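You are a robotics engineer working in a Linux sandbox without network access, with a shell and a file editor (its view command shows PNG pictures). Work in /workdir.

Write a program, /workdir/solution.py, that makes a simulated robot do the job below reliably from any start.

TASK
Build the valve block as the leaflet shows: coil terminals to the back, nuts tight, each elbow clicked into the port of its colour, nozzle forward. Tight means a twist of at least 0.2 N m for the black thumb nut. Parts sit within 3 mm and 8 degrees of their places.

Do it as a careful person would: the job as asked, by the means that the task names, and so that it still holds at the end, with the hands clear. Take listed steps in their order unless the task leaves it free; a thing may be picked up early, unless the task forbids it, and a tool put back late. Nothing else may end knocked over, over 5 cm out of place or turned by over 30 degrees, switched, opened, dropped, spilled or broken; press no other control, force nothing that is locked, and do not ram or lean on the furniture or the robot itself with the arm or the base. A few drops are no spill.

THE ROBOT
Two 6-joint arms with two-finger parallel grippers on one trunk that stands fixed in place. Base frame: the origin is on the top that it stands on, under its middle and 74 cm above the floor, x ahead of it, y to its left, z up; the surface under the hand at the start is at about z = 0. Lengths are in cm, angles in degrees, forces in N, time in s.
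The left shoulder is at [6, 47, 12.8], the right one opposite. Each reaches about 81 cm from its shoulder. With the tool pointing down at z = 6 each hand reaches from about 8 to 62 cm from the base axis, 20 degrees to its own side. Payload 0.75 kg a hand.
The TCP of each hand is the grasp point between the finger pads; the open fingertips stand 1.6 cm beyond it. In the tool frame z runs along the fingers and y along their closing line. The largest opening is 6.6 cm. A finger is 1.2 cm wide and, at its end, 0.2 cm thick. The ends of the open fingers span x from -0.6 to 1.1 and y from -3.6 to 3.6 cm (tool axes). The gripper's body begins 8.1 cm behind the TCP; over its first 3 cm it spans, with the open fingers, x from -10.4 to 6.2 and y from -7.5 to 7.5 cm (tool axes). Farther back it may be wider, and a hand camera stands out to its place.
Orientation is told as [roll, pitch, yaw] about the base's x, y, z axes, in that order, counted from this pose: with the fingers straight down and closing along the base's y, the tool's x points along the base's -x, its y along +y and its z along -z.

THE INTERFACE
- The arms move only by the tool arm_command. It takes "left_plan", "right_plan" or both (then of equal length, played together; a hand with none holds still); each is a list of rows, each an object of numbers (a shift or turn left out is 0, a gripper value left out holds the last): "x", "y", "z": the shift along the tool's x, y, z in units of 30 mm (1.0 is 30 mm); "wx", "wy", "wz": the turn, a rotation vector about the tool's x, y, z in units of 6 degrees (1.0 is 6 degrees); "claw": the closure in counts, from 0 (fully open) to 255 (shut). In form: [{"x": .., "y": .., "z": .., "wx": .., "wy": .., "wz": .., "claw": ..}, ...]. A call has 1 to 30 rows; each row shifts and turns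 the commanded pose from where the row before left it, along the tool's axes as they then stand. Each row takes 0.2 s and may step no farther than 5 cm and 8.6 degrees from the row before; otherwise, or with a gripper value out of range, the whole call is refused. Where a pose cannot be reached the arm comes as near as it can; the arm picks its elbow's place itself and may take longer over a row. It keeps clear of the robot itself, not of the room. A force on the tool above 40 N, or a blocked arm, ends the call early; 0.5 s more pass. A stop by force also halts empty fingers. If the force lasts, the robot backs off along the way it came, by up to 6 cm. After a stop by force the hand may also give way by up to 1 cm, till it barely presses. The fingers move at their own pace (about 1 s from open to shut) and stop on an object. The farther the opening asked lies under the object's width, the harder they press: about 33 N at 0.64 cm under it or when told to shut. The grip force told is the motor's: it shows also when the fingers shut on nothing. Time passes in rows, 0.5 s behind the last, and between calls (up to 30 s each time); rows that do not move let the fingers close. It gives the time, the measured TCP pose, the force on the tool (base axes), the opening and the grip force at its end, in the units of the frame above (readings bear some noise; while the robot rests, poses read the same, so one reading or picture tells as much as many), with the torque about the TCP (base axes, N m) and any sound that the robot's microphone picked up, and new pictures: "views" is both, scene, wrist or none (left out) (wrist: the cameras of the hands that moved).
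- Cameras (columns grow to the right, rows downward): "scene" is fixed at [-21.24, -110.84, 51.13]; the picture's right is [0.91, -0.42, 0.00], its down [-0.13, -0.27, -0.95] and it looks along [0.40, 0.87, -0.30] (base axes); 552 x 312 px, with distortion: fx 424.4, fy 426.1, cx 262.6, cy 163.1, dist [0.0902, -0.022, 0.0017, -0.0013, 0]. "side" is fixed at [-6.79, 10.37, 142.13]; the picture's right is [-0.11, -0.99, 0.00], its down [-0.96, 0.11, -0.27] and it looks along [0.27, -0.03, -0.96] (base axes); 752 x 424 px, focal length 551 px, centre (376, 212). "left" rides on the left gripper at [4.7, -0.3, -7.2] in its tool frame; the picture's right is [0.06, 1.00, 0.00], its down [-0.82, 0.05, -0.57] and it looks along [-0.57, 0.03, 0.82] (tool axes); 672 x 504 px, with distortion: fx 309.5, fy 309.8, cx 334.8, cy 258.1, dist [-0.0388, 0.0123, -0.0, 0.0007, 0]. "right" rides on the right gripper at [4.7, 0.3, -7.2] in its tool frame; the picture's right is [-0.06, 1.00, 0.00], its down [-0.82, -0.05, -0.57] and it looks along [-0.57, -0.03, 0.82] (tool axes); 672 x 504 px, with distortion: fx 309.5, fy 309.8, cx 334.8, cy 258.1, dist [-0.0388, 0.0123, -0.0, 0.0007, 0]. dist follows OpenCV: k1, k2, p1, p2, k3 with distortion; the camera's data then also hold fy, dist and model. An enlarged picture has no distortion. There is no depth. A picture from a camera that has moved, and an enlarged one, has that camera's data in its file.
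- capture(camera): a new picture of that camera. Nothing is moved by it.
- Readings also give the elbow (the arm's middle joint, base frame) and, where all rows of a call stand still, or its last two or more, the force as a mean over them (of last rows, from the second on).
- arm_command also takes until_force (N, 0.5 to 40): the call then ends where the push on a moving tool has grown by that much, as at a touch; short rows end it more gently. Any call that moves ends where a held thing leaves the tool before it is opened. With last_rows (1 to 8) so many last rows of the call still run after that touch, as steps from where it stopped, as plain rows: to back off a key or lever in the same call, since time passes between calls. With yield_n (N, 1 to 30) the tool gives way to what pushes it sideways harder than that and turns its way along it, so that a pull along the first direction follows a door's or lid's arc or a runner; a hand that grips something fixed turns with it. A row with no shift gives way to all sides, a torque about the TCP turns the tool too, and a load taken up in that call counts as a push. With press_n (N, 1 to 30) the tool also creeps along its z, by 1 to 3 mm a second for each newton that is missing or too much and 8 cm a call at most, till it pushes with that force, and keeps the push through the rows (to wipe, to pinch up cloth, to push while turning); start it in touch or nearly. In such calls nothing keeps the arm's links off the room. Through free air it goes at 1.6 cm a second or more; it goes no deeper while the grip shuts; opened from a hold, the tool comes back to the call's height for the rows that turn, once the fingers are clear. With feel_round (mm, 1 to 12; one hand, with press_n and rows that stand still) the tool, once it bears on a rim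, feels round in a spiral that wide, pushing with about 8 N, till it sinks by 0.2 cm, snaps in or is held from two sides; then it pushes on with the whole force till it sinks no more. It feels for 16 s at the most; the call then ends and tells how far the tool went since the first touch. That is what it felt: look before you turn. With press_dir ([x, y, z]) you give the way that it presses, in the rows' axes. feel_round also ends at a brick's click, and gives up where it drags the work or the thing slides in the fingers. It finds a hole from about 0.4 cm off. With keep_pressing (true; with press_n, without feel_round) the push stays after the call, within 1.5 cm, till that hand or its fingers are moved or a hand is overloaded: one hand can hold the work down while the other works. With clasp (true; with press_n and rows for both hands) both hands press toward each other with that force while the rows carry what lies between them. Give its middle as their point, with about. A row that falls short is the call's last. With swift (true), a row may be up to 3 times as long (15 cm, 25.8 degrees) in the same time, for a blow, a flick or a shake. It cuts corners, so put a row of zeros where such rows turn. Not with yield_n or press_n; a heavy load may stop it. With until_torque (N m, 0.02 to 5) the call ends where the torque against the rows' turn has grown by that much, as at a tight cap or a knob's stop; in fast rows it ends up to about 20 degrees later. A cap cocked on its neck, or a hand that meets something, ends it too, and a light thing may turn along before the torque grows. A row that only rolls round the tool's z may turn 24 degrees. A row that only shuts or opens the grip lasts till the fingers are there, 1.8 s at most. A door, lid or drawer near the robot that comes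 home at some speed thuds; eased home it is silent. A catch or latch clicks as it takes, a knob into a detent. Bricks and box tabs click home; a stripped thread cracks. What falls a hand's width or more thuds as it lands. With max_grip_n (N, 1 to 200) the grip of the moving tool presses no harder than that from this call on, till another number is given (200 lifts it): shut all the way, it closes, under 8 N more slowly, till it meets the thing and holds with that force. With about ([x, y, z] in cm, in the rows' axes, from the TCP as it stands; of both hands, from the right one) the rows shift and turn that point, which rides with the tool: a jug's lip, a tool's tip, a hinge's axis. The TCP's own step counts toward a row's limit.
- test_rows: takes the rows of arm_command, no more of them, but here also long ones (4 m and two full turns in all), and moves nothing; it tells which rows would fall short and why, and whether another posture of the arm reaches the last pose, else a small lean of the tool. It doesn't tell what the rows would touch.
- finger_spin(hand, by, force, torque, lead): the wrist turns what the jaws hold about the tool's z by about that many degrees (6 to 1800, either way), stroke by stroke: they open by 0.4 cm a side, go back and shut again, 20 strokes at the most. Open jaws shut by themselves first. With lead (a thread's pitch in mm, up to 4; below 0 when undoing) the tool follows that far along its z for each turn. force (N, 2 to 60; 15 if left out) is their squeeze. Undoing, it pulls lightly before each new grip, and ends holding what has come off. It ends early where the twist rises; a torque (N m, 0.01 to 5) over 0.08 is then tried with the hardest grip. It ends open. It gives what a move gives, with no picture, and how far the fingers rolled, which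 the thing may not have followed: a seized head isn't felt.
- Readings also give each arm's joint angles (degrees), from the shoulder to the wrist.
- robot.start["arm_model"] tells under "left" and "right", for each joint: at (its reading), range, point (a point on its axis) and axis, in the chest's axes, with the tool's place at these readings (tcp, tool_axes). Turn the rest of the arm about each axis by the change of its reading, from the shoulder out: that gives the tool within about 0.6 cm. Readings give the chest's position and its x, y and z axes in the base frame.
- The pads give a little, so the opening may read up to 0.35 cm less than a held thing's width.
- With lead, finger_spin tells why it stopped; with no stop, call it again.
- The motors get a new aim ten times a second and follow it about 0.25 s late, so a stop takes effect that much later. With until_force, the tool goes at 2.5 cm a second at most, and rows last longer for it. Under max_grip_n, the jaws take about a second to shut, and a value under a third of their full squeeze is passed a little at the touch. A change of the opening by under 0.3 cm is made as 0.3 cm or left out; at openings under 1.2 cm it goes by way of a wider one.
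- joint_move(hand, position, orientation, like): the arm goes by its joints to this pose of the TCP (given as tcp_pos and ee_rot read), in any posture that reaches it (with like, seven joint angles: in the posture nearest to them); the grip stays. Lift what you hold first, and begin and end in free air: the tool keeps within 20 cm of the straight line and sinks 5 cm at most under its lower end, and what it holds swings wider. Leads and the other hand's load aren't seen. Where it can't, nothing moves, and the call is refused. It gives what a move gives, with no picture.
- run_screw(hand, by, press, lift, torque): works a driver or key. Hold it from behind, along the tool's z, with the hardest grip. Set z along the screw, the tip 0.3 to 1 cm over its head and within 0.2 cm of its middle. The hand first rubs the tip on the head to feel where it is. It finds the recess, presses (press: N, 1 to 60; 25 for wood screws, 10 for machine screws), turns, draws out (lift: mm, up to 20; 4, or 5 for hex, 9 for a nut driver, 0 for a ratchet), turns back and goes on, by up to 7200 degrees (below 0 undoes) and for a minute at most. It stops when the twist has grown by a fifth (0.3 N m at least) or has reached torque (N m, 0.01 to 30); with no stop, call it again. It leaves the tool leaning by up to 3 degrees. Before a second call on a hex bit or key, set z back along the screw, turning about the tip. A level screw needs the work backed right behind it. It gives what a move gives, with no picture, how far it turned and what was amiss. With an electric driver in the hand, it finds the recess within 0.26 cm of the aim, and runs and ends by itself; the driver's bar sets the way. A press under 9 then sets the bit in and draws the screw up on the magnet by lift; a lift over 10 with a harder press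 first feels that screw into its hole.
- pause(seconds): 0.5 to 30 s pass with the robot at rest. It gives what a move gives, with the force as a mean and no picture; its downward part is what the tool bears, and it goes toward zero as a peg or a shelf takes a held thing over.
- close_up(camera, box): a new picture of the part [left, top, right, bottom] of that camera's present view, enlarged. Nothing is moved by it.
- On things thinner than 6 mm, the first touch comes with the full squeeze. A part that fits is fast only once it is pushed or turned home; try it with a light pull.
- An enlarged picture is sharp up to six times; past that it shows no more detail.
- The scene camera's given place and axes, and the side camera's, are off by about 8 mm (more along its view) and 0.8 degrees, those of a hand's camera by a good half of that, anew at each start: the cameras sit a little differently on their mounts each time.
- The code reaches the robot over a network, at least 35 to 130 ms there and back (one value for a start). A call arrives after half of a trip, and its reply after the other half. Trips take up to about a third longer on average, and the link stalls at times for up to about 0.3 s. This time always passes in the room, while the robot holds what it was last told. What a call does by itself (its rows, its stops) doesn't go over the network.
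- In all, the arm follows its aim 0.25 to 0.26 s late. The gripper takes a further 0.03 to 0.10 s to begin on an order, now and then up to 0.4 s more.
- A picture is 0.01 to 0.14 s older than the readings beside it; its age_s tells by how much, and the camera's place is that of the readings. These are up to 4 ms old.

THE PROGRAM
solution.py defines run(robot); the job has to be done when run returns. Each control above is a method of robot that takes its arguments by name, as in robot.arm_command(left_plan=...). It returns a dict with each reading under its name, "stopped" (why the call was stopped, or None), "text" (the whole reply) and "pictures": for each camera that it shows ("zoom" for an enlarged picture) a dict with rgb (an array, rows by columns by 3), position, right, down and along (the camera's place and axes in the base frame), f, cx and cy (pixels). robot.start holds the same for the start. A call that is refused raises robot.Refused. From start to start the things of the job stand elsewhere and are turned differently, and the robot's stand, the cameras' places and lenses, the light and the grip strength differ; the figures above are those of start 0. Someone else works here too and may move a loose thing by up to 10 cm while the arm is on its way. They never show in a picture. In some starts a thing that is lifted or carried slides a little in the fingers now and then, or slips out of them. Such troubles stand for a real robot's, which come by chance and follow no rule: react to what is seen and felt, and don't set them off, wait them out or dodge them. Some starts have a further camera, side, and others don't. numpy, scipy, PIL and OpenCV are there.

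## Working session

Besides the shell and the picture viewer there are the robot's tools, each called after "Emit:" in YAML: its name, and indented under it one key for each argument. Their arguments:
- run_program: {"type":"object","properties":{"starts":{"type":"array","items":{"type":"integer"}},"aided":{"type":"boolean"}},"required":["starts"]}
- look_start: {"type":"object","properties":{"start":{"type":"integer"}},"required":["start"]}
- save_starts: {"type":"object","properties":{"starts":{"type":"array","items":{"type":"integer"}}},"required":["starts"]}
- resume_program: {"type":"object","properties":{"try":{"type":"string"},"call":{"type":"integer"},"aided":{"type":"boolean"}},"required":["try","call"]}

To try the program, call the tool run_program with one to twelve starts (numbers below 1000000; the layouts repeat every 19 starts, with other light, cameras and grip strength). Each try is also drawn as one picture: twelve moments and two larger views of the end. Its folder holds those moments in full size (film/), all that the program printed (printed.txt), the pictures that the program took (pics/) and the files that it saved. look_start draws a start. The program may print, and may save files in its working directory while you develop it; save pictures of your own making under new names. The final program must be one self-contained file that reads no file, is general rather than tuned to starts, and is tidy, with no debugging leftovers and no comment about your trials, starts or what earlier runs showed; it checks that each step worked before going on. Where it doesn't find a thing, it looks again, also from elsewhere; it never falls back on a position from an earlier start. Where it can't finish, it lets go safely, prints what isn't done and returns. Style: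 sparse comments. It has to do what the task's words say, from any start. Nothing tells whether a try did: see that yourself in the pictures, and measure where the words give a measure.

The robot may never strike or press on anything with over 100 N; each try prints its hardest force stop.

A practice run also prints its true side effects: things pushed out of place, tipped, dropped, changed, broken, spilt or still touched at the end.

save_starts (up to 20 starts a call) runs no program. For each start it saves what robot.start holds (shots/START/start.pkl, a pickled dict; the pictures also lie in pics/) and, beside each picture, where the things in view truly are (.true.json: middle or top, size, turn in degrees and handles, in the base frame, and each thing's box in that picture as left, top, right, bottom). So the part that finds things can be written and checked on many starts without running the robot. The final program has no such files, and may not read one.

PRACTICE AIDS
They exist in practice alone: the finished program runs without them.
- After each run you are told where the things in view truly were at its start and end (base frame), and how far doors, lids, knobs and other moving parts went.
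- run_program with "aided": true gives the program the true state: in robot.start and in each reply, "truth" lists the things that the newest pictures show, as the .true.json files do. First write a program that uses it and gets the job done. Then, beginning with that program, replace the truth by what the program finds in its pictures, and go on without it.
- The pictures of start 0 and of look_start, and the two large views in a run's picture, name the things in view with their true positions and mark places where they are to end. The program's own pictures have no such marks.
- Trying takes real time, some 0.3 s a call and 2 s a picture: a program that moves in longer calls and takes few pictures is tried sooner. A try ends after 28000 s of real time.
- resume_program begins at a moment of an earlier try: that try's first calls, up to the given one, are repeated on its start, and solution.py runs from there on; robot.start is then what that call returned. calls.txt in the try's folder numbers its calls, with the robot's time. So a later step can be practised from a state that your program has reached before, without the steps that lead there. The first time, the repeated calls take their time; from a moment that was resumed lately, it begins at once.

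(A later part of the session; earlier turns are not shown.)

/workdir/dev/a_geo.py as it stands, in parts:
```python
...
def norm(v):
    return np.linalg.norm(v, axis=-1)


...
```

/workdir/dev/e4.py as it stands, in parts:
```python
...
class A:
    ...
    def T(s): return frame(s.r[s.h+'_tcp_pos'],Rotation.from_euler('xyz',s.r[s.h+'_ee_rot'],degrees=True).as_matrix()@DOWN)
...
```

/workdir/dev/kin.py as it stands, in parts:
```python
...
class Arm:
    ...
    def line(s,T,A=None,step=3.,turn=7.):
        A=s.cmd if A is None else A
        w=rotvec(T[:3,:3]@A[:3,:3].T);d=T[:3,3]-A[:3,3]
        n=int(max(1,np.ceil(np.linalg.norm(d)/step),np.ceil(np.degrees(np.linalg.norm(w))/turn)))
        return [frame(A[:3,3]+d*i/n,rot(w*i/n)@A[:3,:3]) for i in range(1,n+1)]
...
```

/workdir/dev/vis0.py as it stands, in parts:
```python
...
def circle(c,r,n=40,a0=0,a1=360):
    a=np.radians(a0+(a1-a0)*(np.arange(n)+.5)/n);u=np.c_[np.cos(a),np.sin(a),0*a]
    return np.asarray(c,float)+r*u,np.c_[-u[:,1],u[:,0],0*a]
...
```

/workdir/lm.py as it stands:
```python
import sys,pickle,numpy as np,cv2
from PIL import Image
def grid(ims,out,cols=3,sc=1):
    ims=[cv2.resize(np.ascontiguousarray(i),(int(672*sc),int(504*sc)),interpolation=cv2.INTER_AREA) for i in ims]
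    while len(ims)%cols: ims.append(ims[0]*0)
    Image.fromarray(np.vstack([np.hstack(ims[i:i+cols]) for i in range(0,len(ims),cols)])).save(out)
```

```bash
cd /workdir; python3 - <<'E'
import pickle,numpy as np
np.set_printoptions(precision=2,suppress=True,linewidth=200)
log,RAW=pickle.load(open('runs/009_start0/log.pkl','rb'))
for i in list(range(10,48)):
    qc,q,n,f,t=RAW[i]; print(n,'dcmd',qc-RAW[i-1][0],'dq',q-RAW[i-1][1],'lag',qc-q,f)
E
```

```text
1 dcmd [ 0.09 -0.28  0.56  0.   -0.29  0.1 ] dq [ 0.01  0.01  0.35  0.05 -0.28 -0.  ] lag [ 0.39 -0.32  0.71 -0.23 -0.22  0.5 ] [0.4, -3.1, 0.7]
1 dcmd [ 0.06 -0.19  0.23  0.   -0.04  0.06] dq [ 0.01 -0.05  0.29  0.05 -0.15 -0.01] lag [ 0.44 -0.45  0.65 -0.28 -0.11  0.57] [0.9, -2.7, 0.7]
2 dcmd [-0.44  1.09  0.17  0.48 -0.8  -0.92] dq [-0.01  0.4   0.65  0.1  -0.87 -0.24] lag [ 0.01  0.24  0.17  0.1  -0.04 -0.11] [0.2, -0.1, 2.2]
3 dcmd [-0.46 -1.26 -4.12 -0.55  4.01  0.78] dq [-0.05  0.13 -3.24 -0.47  3.71  0.36] lag [-0.4  -1.15 -0.7   0.02  0.26  0.31] [0.7, -0.6, -2.1]
3 dcmd [ 0.    0.6   2.62  0.4  -3.02 -0.7 ] dq [-0.2  -0.04  1.25  0.21 -2.47 -0.24] lag [-0.2  -0.5   0.66  0.21 -0.28 -0.15] [4.4, -5.6, 1.2]
1 dcmd [ 0.1  -0.19  0.2  -0.01 -0.24  0.1 ] dq [-0.02 -0.28  0.59  0.   -0.3  -0.02] lag [-0.07 -0.41  0.27  0.2  -0.21 -0.03] [4.2, -7.3, -0.2]
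1 dcmd [ 0.13  0.06 -0.04 -0.   -0.02  0.13] dq [ 0.02 -0.1   0.2  -0.05 -0.19  0.03] lag [ 0.03 -0.25  0.02  0.25 -0.04  0.07] [3.1, -6.6, 0.2]
1 dcmd [ 0.13  0.1  -0.13 -0.    0.03  0.13] dq [ 0.01 -0.   -0.01 -0.05 -0.07  0.02] lag [ 0.15 -0.15 -0.09  0.3   0.06  0.17] [3.4, -4.9, 0.3]
1 dcmd [ 0.13  0.04 -0.02 -0.   -0.02  0.13] dq [-0.03 -0.06  0.08  0.09 -0.07 -0.05] lag [ 0.31 -0.05 -0.19  0.21  0.11  0.35] [1.0, -2.1, -0.7]
1 dcmd [ 0.13  0.06 -0.04 -0.   -0.01  0.13] dq [ 0.01  0.01 -0.03 -0.    0.02  0.01] lag [ 0.43 -0.   -0.2   0.2   0.08  0.47] [-0.4, -0.8, -1.4]
1 dcmd [ 0.12  0.05 -0.02 -0.   -0.03  0.12] dq [ 0.05  0.02 -0.05 -0.    0.03  0.15] lag [ 0.5   0.03 -0.17  0.2   0.01  0.44] [1.2, -2.5, -1.1]
1 dcmd [ 0.07  0.03  0.02 -0.   -0.05  0.07] dq [ 0.09  0.01 -0.04 -0.    0.03  0.09] lag [ 0.48  0.05 -0.11  0.2  -0.07  0.42] [0.0, -2.7, -0.7]
2 dcmd [-0.48  0.59  0.94 -0.41 -0.84 -0.07] dq [ 0.06  0.02  0.42 -0.21 -0.79  0.3 ] lag [-0.06  0.61  0.41  0.01 -0.12  0.05] [0.9, -2.2, 0.3]
3 dcmd [ 2.38 -2.69 -1.08  0.42  3.12  2.07] dq [ 2.12 -1.31 -0.22  0.2   3.04  1.77] lag [ 0.21 -0.77 -0.46  0.23 -0.05  0.35] [0.5, -0.2, -2.0]
3 dcmd [-0.6   1.55  2.56  0.   -3.01 -0.7 ] dq [-0.01  0.05  1.87  0.32 -2.93 -0.09] lag [-0.38  0.73  0.24 -0.1  -0.13 -0.26] [1.8, -1.7, 0.9]
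1 dcmd [-0.12 -0.25  0.12 -0.   -0.15 -0.2 ] dq [-0.26 -0.02  0.12  0.04 -0.23 -0.27] lag [-0.24  0.51  0.25 -0.13 -0.05 -0.2 ] [2.1, -1.9, 1.5]
1 dcmd [ 0.04 -0.03  0.19  0.   -0.16  0.04] dq [-0.02  0.02  0.2  -0.03 -0.08 -0.12] lag [-0.18  0.45  0.24 -0.1  -0.13 -0.04] [1.9, -2.1, 0.0]
1 dcmd [ 0.08  0.07 -0.1   0.    0.03  0.08] dq [ 0.    0.01  0.04  0.   -0.05 -0.  ] lag [-0.1   0.51  0.1  -0.1  -0.05  0.04] [2.3, -1.7, 1.1]
1 dcmd [ 0.08  0.06 -0.11  0.    0.05  0.08] dq [-0.   -0.02  0.06  0.   -0.03 -0.  ] lag [-0.01  0.6  -0.07 -0.1   0.03  0.13] [1.1, 1.5, -0.2]
1 dcmd [ 0.08  0.09 -0.17  0.    0.08  0.08] dq [0. 0. 0. 0. 0. 0.] lag [ 0.07  0.68 -0.23 -0.1   0.11  0.21] [-0.3, -0.5, -0.1]
1 dcmd [ 0.08  0.09 -0.17  0.    0.08  0.08] dq [ 0.    0.    0.01  0.   -0.02 -0.  ] lag [ 0.15  0.77 -0.41 -0.1   0.2   0.29] [-1.6, 3.1, -0.6]
1 dcmd [ 0.08  0.09 -0.17  0.    0.09  0.08] dq [-0.03  0.03 -0.06  0.05  0.12 -0.04] lag [ 0.26  0.83 -0.52 -0.15  0.17  0.41] [-3.2, 4.4, 0.3]
1 dcmd [ 0.09  0.12 -0.21  0.    0.1   0.09] dq [ 0.04  0.04 -0.06 -0.09  0.08  0.06] lag [ 0.31  0.91 -0.67 -0.06  0.19  0.44] [-3.5, 5.1, -1.1]
1 dcmd [ 0.09  0.12 -0.21  0.    0.1   0.09] dq [-0.03 -0.01  0.    0.09 -0.04 -0.05] lag [ 0.43  1.04 -0.89 -0.15  0.33  0.58] [-3.9, 4.4, 0.1]
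1 dcmd [ 0.08  0.09 -0.16  0.    0.07  0.08] dq [ 0.05  0.19 -0.32 -0.09  0.18  0.07] lag [ 0.46  0.94 -0.73 -0.06  0.22  0.59] [-4.0, 6.2, 0.2]
2 dcmd [-0.46 -0.3   1.55  0.26 -1.13 -0.95] dq [ 0.03  0.33  0.09  0.05 -0.91  0.01] lag [-0.03  0.32  0.73  0.15  0.01 -0.37] [0.1, 0.1, 1.8]
3 dcmd [-3.7  -1.56 -3.49 -0.66  4.11 -3.13] dq [-3.36 -0.33 -2.12 -0.24  4.08 -2.9 ] lag [-0.36 -0.92 -0.65 -0.28  0.03 -0.6 ] [0.5, -0.8, -3.5]
3 dcmd [ 0.    1.54  2.58 -0.   -3.01  0.  ] dq [-0.01 -0.04  1.42 -0.1  -3.04 -0.19] lag [-0.36  0.66  0.5  -0.18  0.06 -0.41] [0.8, -1.5, 2.6]
1 dcmd [ 0.01 -0.52  0.62 -0.   -0.46  0.01] dq [-0.04  0.05  0.62  0.06 -0.36 -0.05] lag [-0.31  0.08  0.51 -0.24 -0.04 -0.35] [0.6, -3.3, 1.5]
1 dcmd [-0.03 -0.07  0.01 -0.    0.06 -0.03] dq [-0.01  0.04  0.01 -0.04  0.08  0.1 ] lag [-0.33 -0.03  0.51 -0.19 -0.07 -0.48] [2.6, -1.4, 0.1]
2 dcmd [ 0.33  0.67  0.31 -0.01 -0.84  0.83] dq [-0.02 -0.02  0.85 -0.01 -1.27 -0.12] lag [ 0.02  0.67 -0.03 -0.19  0.36  0.47] [0.9, -0.5, 1.5]
3 dcmd [-1.2  -3.3  -0.52  0.41  2.95 -1.71] dq [-0.74 -1.52 -0.15  0.03  3.46 -0.84] lag [-0.44 -1.12 -0.4   0.19 -0.15 -0.39] [0.8, -0.3, -2.5]
3 dcmd [ 0.    1.59  2.52 -0.4  -3.01  0.  ] dq [-0.34 -0.07  1.85 -0.11 -3.08 -0.32] lag [-0.1   0.54  0.27 -0.11 -0.08 -0.07] [0.6, -2.0, 1.0]
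2 dcmd [ 0.6 -0.  -0.7  0.4  0.5  0.7] dq [-0.03  0.03 -0.17  0.1   0.76  0.44] lag [ 0.53  0.51 -0.27  0.19 -0.34  0.19] [-2.0, 2.7, -1.3]
2 dcmd [ 0.  -0.   0.7 -0.4 -0.5 -0.7] dq [ 0.13 -0.03  0.29 -0.1  -0.88 -0.25] lag [ 0.41  0.54  0.14 -0.11  0.04 -0.26] [0.4, -2.1, 0.9]
2 dcmd [-0.   0.  -0.7  0.4  0.5  0.7] dq [ 0.14  0.04 -0.24  0.14  0.69  0.11] lag [ 0.27  0.51 -0.32  0.15 -0.15  0.33] [-2.7, 4.3, 0.3]
2 dcmd [-0.6  0.   0.7 -0.4 -0.5 -0.7] dq [ 0.    0.02  0.01 -0.1  -0.43 -0.37] lag [-0.34  0.49  0.37 -0.15 -0.22 -0.  ] [1.3, -1.1, 0.9]
2 dcmd [ 0.34  0.16  0.44 -0.05 -0.69  0.35] dq [ 0.02 -0.03  0.56 -0.   -0.76  0.02] lag [-0.02  0.68  0.24 -0.2  -0.15  0.33] [1.0, -1.7, 2.3]
```

```bash
cd /workdir; python3 - <<'E'
import pickle,json,glob,numpy as np,cv2
from lm import grid
from PIL import Image
L=pickle.load(open('runs/007_start1/log.pkl','rb'))
grid([L[i]['pic']['rgb'][::-1,::-1] for i in (26,30,36,54,56,58)],'/tmp/a.png',3,.7)
im=np.full((900,1300,3),255,np.uint8)
col={'valve plunger':(120,120,120),'valve coil':(255,120,0),'clamp bar':(0,200,200),'black thumb nut':(0,0,0),'air manifold':(255,0,255)}
px=lambda x,y:(int(650-y*10),int(760-x*10))
for x in range(-10,80,10): cv2.line(im,px(x,-65),px(x,65),(220,220,220)); cv2.putText(im,str(x),px(x,64),0,.5,(0,0,0))
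for y in range(-60,61,10): cv2.line(im,px(-10,y),px(75,y),(220,220,220)); cv2.putText(im,str(y),px(-11,y),0,.5,(0,0,0))
for s in range(19):
    th={}
    for f in glob.glob(f'shots/{s}/pics/*.true.json'):
        for t in json.load(open(f))['things']: th[(t['name'],tuple(t['centre']))]=t
    P=np.array([t['centre'][:2] for t in th.values() if t['name'] not in('air manifold','clamp bar')])
    D=np.linalg.norm(P[:,None]-P[None],axis=2)+np.eye(len(P))*99
    print(s,len(th),[t['centre'] for t in th.values() if t['name']=='air manifold'],'mind',D.min().round(1),[(t['name'][:5],t['centre'],t['yaw'],t['tilt']) for t in th.values() if ('elbow' in t['name'] and abs(t['tilt']-90)>1) or ('elbow' not in t['name'] and t['tilt']>1)])
    for t in th.values():
        cv2.circle(im,px(*t['centre'][:2]),6,col.get(t['name'],(255,0,0)),-1)
for c,r in(((6,47),100),((6,-47),100),((0,0),50)): cv2.circle(im,px(*c),r,(0,0,255),1)
Image.fromarray(im).save('/tmp/b.png')
d=pickle.load(open('shots/0/start.pkl','rb'));print(d['arm_model']['left']['range'],d['arm_model']['right']['range'])
E
```

```text
0 16 [[41.4, 0.0, 4.6]] mind 4.9 []
1 16 [[31.4, 0.0, 4.6]] mind 5.3 []
2 16 [] mind 5.5 []
3 16 [[41.4, 10.0, 4.6]] mind 4.6 []
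4 16 [[26.4, 5.0, 4.6]] mind 7.7 []
5 16 [[26.4, 5.0, 4.6]] mind 6.9 [('green', [32.5, -12.1, 1.0], 90.0, 70)]
6 16 [[26.4, 10.0, 4.6]] mind 6.7 []
7 16 [[31.4, 0.0, 4.6]] mind 5.3 []
8 16 [] mind 5.6 []
9 16 [[26.4, -5.0, 4.6]] mind 5.7 []
10 16 [[31.4, 0.0, 4.6]] mind 6.8 []
11 16 [] mind 5.5 []
12 16 [[41.4, 0.0, 4.6]] mind 5.4 []
13 16 [[41.4, 0.0, 4.6]] mind 6.4 []
14 16 [[31.4, 0.0, 4.6]] mind 3.8 []
15 16 [[26.4, 5.0, 4.6]] mind 5.3 []
16 16 [[36.4, 5.0, 4.6]] mind 5.1 [('green', [41.7, -29.1, 2.2], -90.0, 0), ('blue ', [41.7, -20.3, 2.2], -90.0, 0)]
17 16 [[26.4, 5.0, 4.6]] mind 3.9 [('blue ', [31.7, -20.3, 2.2], -90.0, 0)]
18 16 [] mind 5.5 []
[[-175.0, 175.0], [-104.0, 70.0], [0.0, 0.0], [2.0, 178.0], [-175.0, 175.0], [-105.0, 126.0], [-175.0, 175.0]] [[-175.0, 175.0], [-104.0, 70.0], [0.0, 0.0], [2.0, 178.0], [-175.0, 175.0], [-105.0, 126.0], [-175.0, 175.0]]
```

View /tmp/a.png

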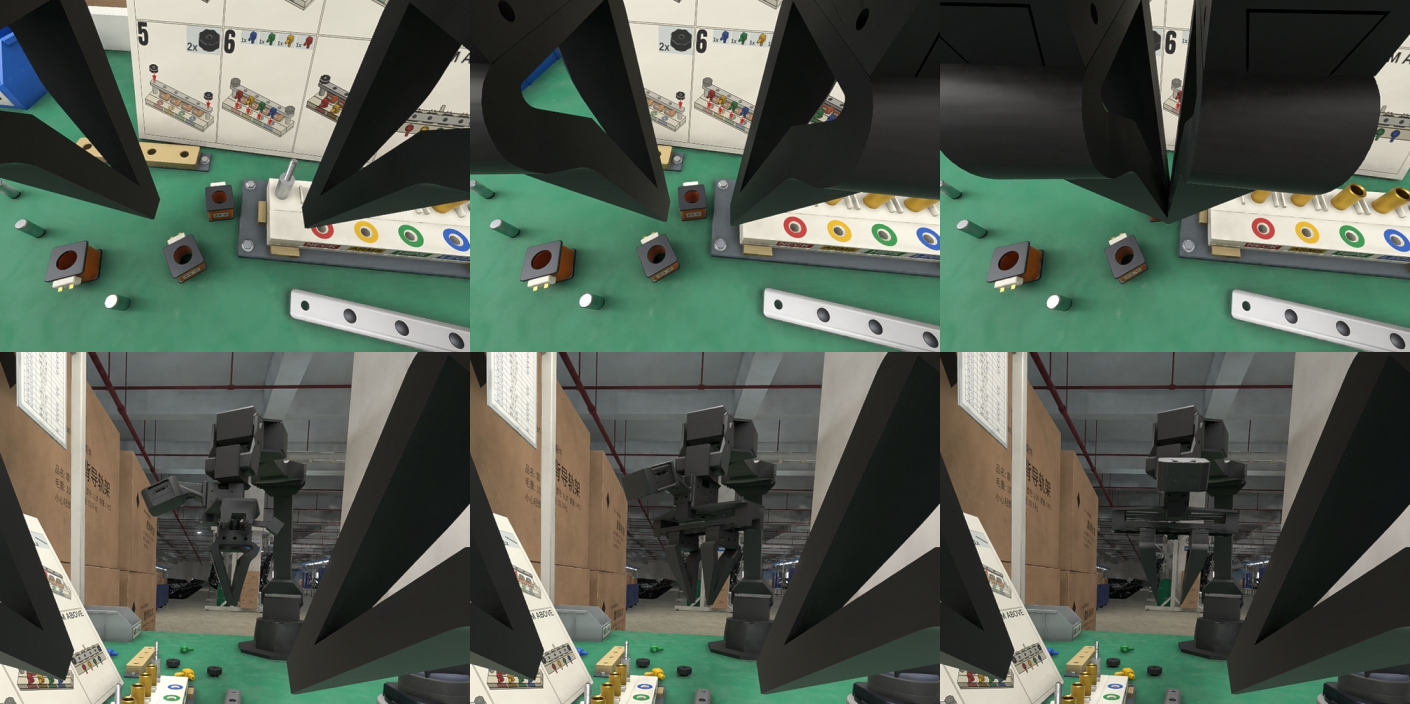

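View /tmp/b.png

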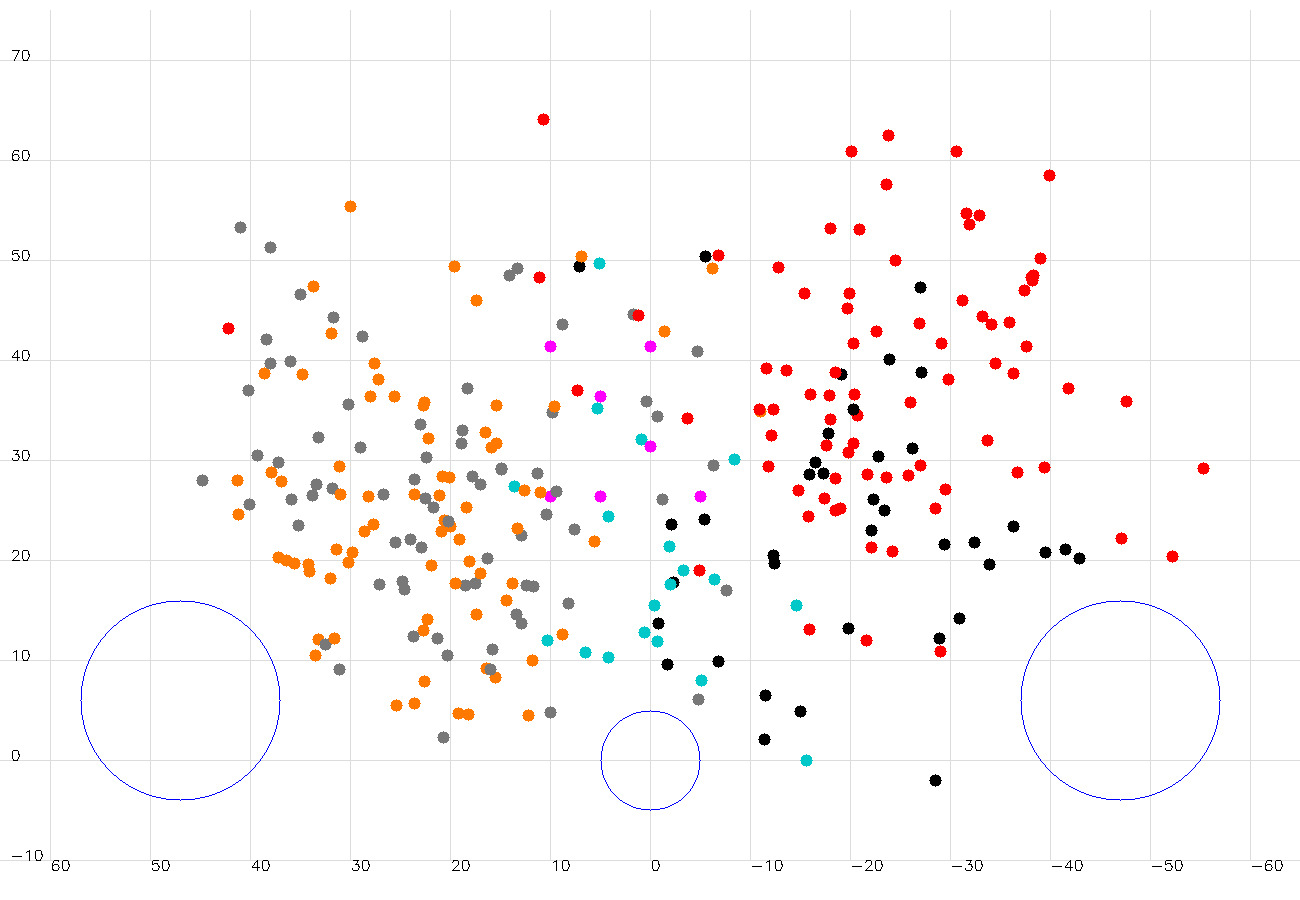

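```bash
cd /workdir; python3 - <<'E'
import pickle,json,glob,numpy as np,cv2
import matplotlib; matplotlib.use('Agg')
E
python3 - <<'E'
import pickle,json,glob,numpy as np,cv2
from PIL import Image
np.set_printoptions(precision=2,suppress=True,linewidth=200)
tiles=[]
for s in range(19):
    d=pickle.load(open(f'/workdir/shots/{s}/start.pkl','rb'))
    for h in('left','right'):
        rgb=cv2.GaussianBlur(d['pictures'][h]['rgb'].astype(np.float32),(0,0),1)
        L=np.log(rgb+6);ch=np.dstack([L[...,0]-L[...,1],L[...,2]-L[...,1]])
        m=(ch[...,0]<-.25)&(ch[...,1]<0.03)&(rgb[...,1]>45)
        c=np.median(ch[m],0);wm=(rgb.min(2)>120)&(rgb.max(2)<250)&(np.abs(ch).max(2)<.35)
        noise=(d['pictures'][h]['rgb']-rgb)[m].std(0)
        print(s,h,'mat',np.median(rgb[m],0),c,np.percentile(ch[m],[3,97],axis=0).T.ravel()-np.repeat(c,2),'white',np.median(ch[wm],0) if wm.any() else 0,noise)
        if h=='right':
            k=ch[rgb.max(2)>50]-c
            H=np.histogram2d(k[:,1],k[:,0],bins=200,range=[[-1.8,1.4],[-1,2.4]])[0]
            t=np.clip(np.log1p(H)*70,0,255).astype(np.uint8);tiles.append(cv2.resize(t,(300,300),interpolation=0))
tiles.append(tiles[0]*0)
Image.fromarray(np.vstack([np.hstack(tiles[i:i+5]) for i in range(0,20,5)])).save('/tmp/a.png')
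E
```

```text
0 left mat [ 75.14 136.47 105.49] [-0.55 -0.24] [-0.13  0.11 -0.03  0.03] white [ 0.02 -0.07] [1.66 1.76 1.67]
0 right mat [ 68.77 126.79  95.11] [-0.55 -0.26] [-0.14  0.13 -0.03  0.05] white [ 0.05 -0.08] [1.82 1.9  1.81]
1 left mat [ 76.04 134.11 104.08] [-0.52 -0.24] [-0.11  0.16 -0.03  0.04] white [ 0.03 -0.08] [2.59 2.67 2.57]
1 right mat [ 51.88 103.18  80.66] [-0.61 -0.23] [-0.13  0.24 -0.03  0.06] white [ 0.01 -0.05] [2.06 2.09 2.01]
2 left mat [ 88.79 166.15 129.57] [-0.6  -0.24] [-0.08  0.1  -0.02  0.05] white [ 0.07 -0.13] [2.94 3.06 3.  ]
2 right mat [ 67.63 129.01  99.97] [-0.6  -0.24] [-0.07  0.15 -0.02  0.04] white [ 0.02 -0.06] [2.38 2.4  2.33]
3 left mat [ 78.01 148.59 113.75] [-0.6  -0.25] [-0.07  0.16 -0.02  0.05] white [ 0.   -0.07] [2.99 3.31 3.14]
3 right mat [ 74.81 164.54 137.96] [-0.74 -0.17] [-0.08  0.44 -0.02  0.16] white [-0.11  0.  ] [2.74 2.98 2.86]
4 left mat [ 70.16 127.9   99.97] [-0.56 -0.23] [-0.14  0.15 -0.03  0.04] white [ 0.01 -0.07] [1.86 1.83 1.79]
4 right mat [ 69.45 132.79  99.87] [-0.58 -0.27] [-0.14  0.16 -0.03  0.04] white [ 0.03 -0.09] [1.73 1.78 1.65]
5 left mat [ 61.13 106.14  79.43] [-0.5  -0.27] [-0.14  0.13 -0.03  0.03] white [ 0.05 -0.1 ] [1.82 1.84 1.77]
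5 right mat [ 63.03 107.6   74.49] [-0.48 -0.34] [-0.13  0.15 -0.03  0.04] white [ 0.14 -0.15] [2.72 3.11 2.8 ]
6 left mat [ 83.51 145.9  111.06] [-0.53 -0.26] [-0.08  0.13 -0.02  0.04] white [ 0.04 -0.09] [2.94 3.34 3.17]
6 right mat [ 64.62 129.15  98.85] [-0.61 -0.24] [-0.16  0.22 -0.03  0.06] white [-0.   -0.07] [1.56 1.62 1.51]
7 left mat [ 72.85 134.14 105.28] [-0.57 -0.23] [-0.16  0.12 -0.04  0.04] white [ 0.   -0.06] [2.65 2.68 2.62]
7 right mat [ 74.6  143.52 109.79] [-0.6  -0.25] [-0.12  0.21 -0.03  0.05] white [ 0.01 -0.06] [1.37 1.46 1.37]
8 left mat [ 74.15 143.24 113.91] [-0.61 -0.22] [-0.08  0.21 -0.02  0.06] white [-0.01 -0.05] [1.76 1.83 1.76]
8 right mat [ 61.78 124.19  99.33] [-0.64 -0.21] [-0.1   0.18 -0.02  0.04] white [-0.01 -0.04] [2.28 2.31 2.22]
9 left mat [ 67.03 120.67  89.14] [-0.54 -0.28] [-0.13  0.18 -0.03  0.05] white [ 0.04 -0.11] [1.67 1.72 1.61]
9 right mat [ 77.53 141.41 106.19] [-0.55 -0.28] [-0.11  0.11 -0.03  0.04] white [ 0.03 -0.08] [1.66 1.71 1.66]
10 left mat [ 55.12 107.96  84.19] [-0.61 -0.23] [-0.11  0.12 -0.03  0.03] white [-0.03 -0.07] [2.13 2.26 2.17]
10 right mat [ 52.31 106.71  83.04] [-0.66 -0.23] [-0.14  0.23 -0.03  0.06] white [-0.02 -0.05] [1.91 1.95 1.89]
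11 left mat [ 59.89 106.34  80.47] [-0.51 -0.25] [-0.09  0.12 -0.02  0.03] white [ 0.03 -0.1 ] [1.83 1.91 1.84]
11 right mat [ 51.4  104.98  81.06] [-0.65 -0.24] [-0.12  0.23 -0.03  0.06] white [-0.   -0.06] [1.77 1.77 1.74]
12 left mat [ 85.29 159.44 132.4 ] [-0.59 -0.18] [-0.13  0.18 -0.04  0.03] white [-0.01 -0.02] [1.96 2.07 2.01]
12 right mat [ 70.66 141.44 113.51] [-0.63 -0.21] [-0.14  0.17 -0.03  0.05] white [-0.01 -0.03] [2.4  2.62 2.5 ]
13 left mat [ 75.5  158.42 135.23] [-0.67 -0.14] [-0.15  0.32 -0.04  0.07] white [-0.09  0.01] [4.14 4.34 4.28]
13 right mat [ 58.2  123.6   96.47] [-0.68 -0.23] [-0.14  0.22 -0.03  0.07] white [-0.03 -0.05] [2.3  2.43 2.35]
14 left mat [ 88.65 160.84 126.05] [-0.54 -0.22] [-0.15  0.19 -0.05  0.04] white [ 0.02 -0.07] [1.89 1.9  1.82]
14 right mat [ 64.02 131.22 102.99] [-0.65 -0.23] [-0.15  0.26 -0.03  0.07] white [-0.01 -0.05] [2.2  2.35 2.23]
15 left mat [ 55.81 106.01  82.31] [-0.6  -0.24] [-0.16  0.19 -0.03  0.05] white [-0.02 -0.07] [2.06 2.06 1.98]
15 right mat [ 59.74 116.71  86.84] [-0.6  -0.27] [-0.15  0.18 -0.03  0.04] white [ 0.02 -0.09] [2.55 2.69 2.58]
16 left mat [ 60.82 114.66  91.09] [-0.58 -0.21] [-0.13  0.12 -0.03  0.04] white [ 0.   -0.05] [2.51 2.69 2.6 ]
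16 right mat [ 59.39 112.37  85.29] [-0.57 -0.26] [-0.13  0.16 -0.03  0.04] white [ 0.04 -0.08] [1.94 2.   1.93]
17 left mat [ 67.7  118.38  90.15] [-0.51 -0.26] [-0.12  0.12 -0.03  0.03] white [ 0.06 -0.09] [1.37 1.25 1.22]
17 right mat [ 49.29 100.27  76.38] [-0.64 -0.25] [-0.15  0.23 -0.03  0.05] white [ 0.   -0.07] [1.69 1.72 1.63]
18 left mat [ 69.08 132.52 110.91] [-0.61 -0.16] [-0.08  0.14 -0.02  0.04] white [-0.01 -0.  ] [2.52 2.52 2.46]
18 right mat [ 66.77 128.24  96.71] [-0.59 -0.26] [-0.1   0.14 -0.02  0.03] white [ 0.03 -0.09] [2.94 3.1  2.95]Traceback (most recent call last):
  File "<stdin>", line 2, in <module>
ModuleNotFoundError: No module named 'matplotlib'
```

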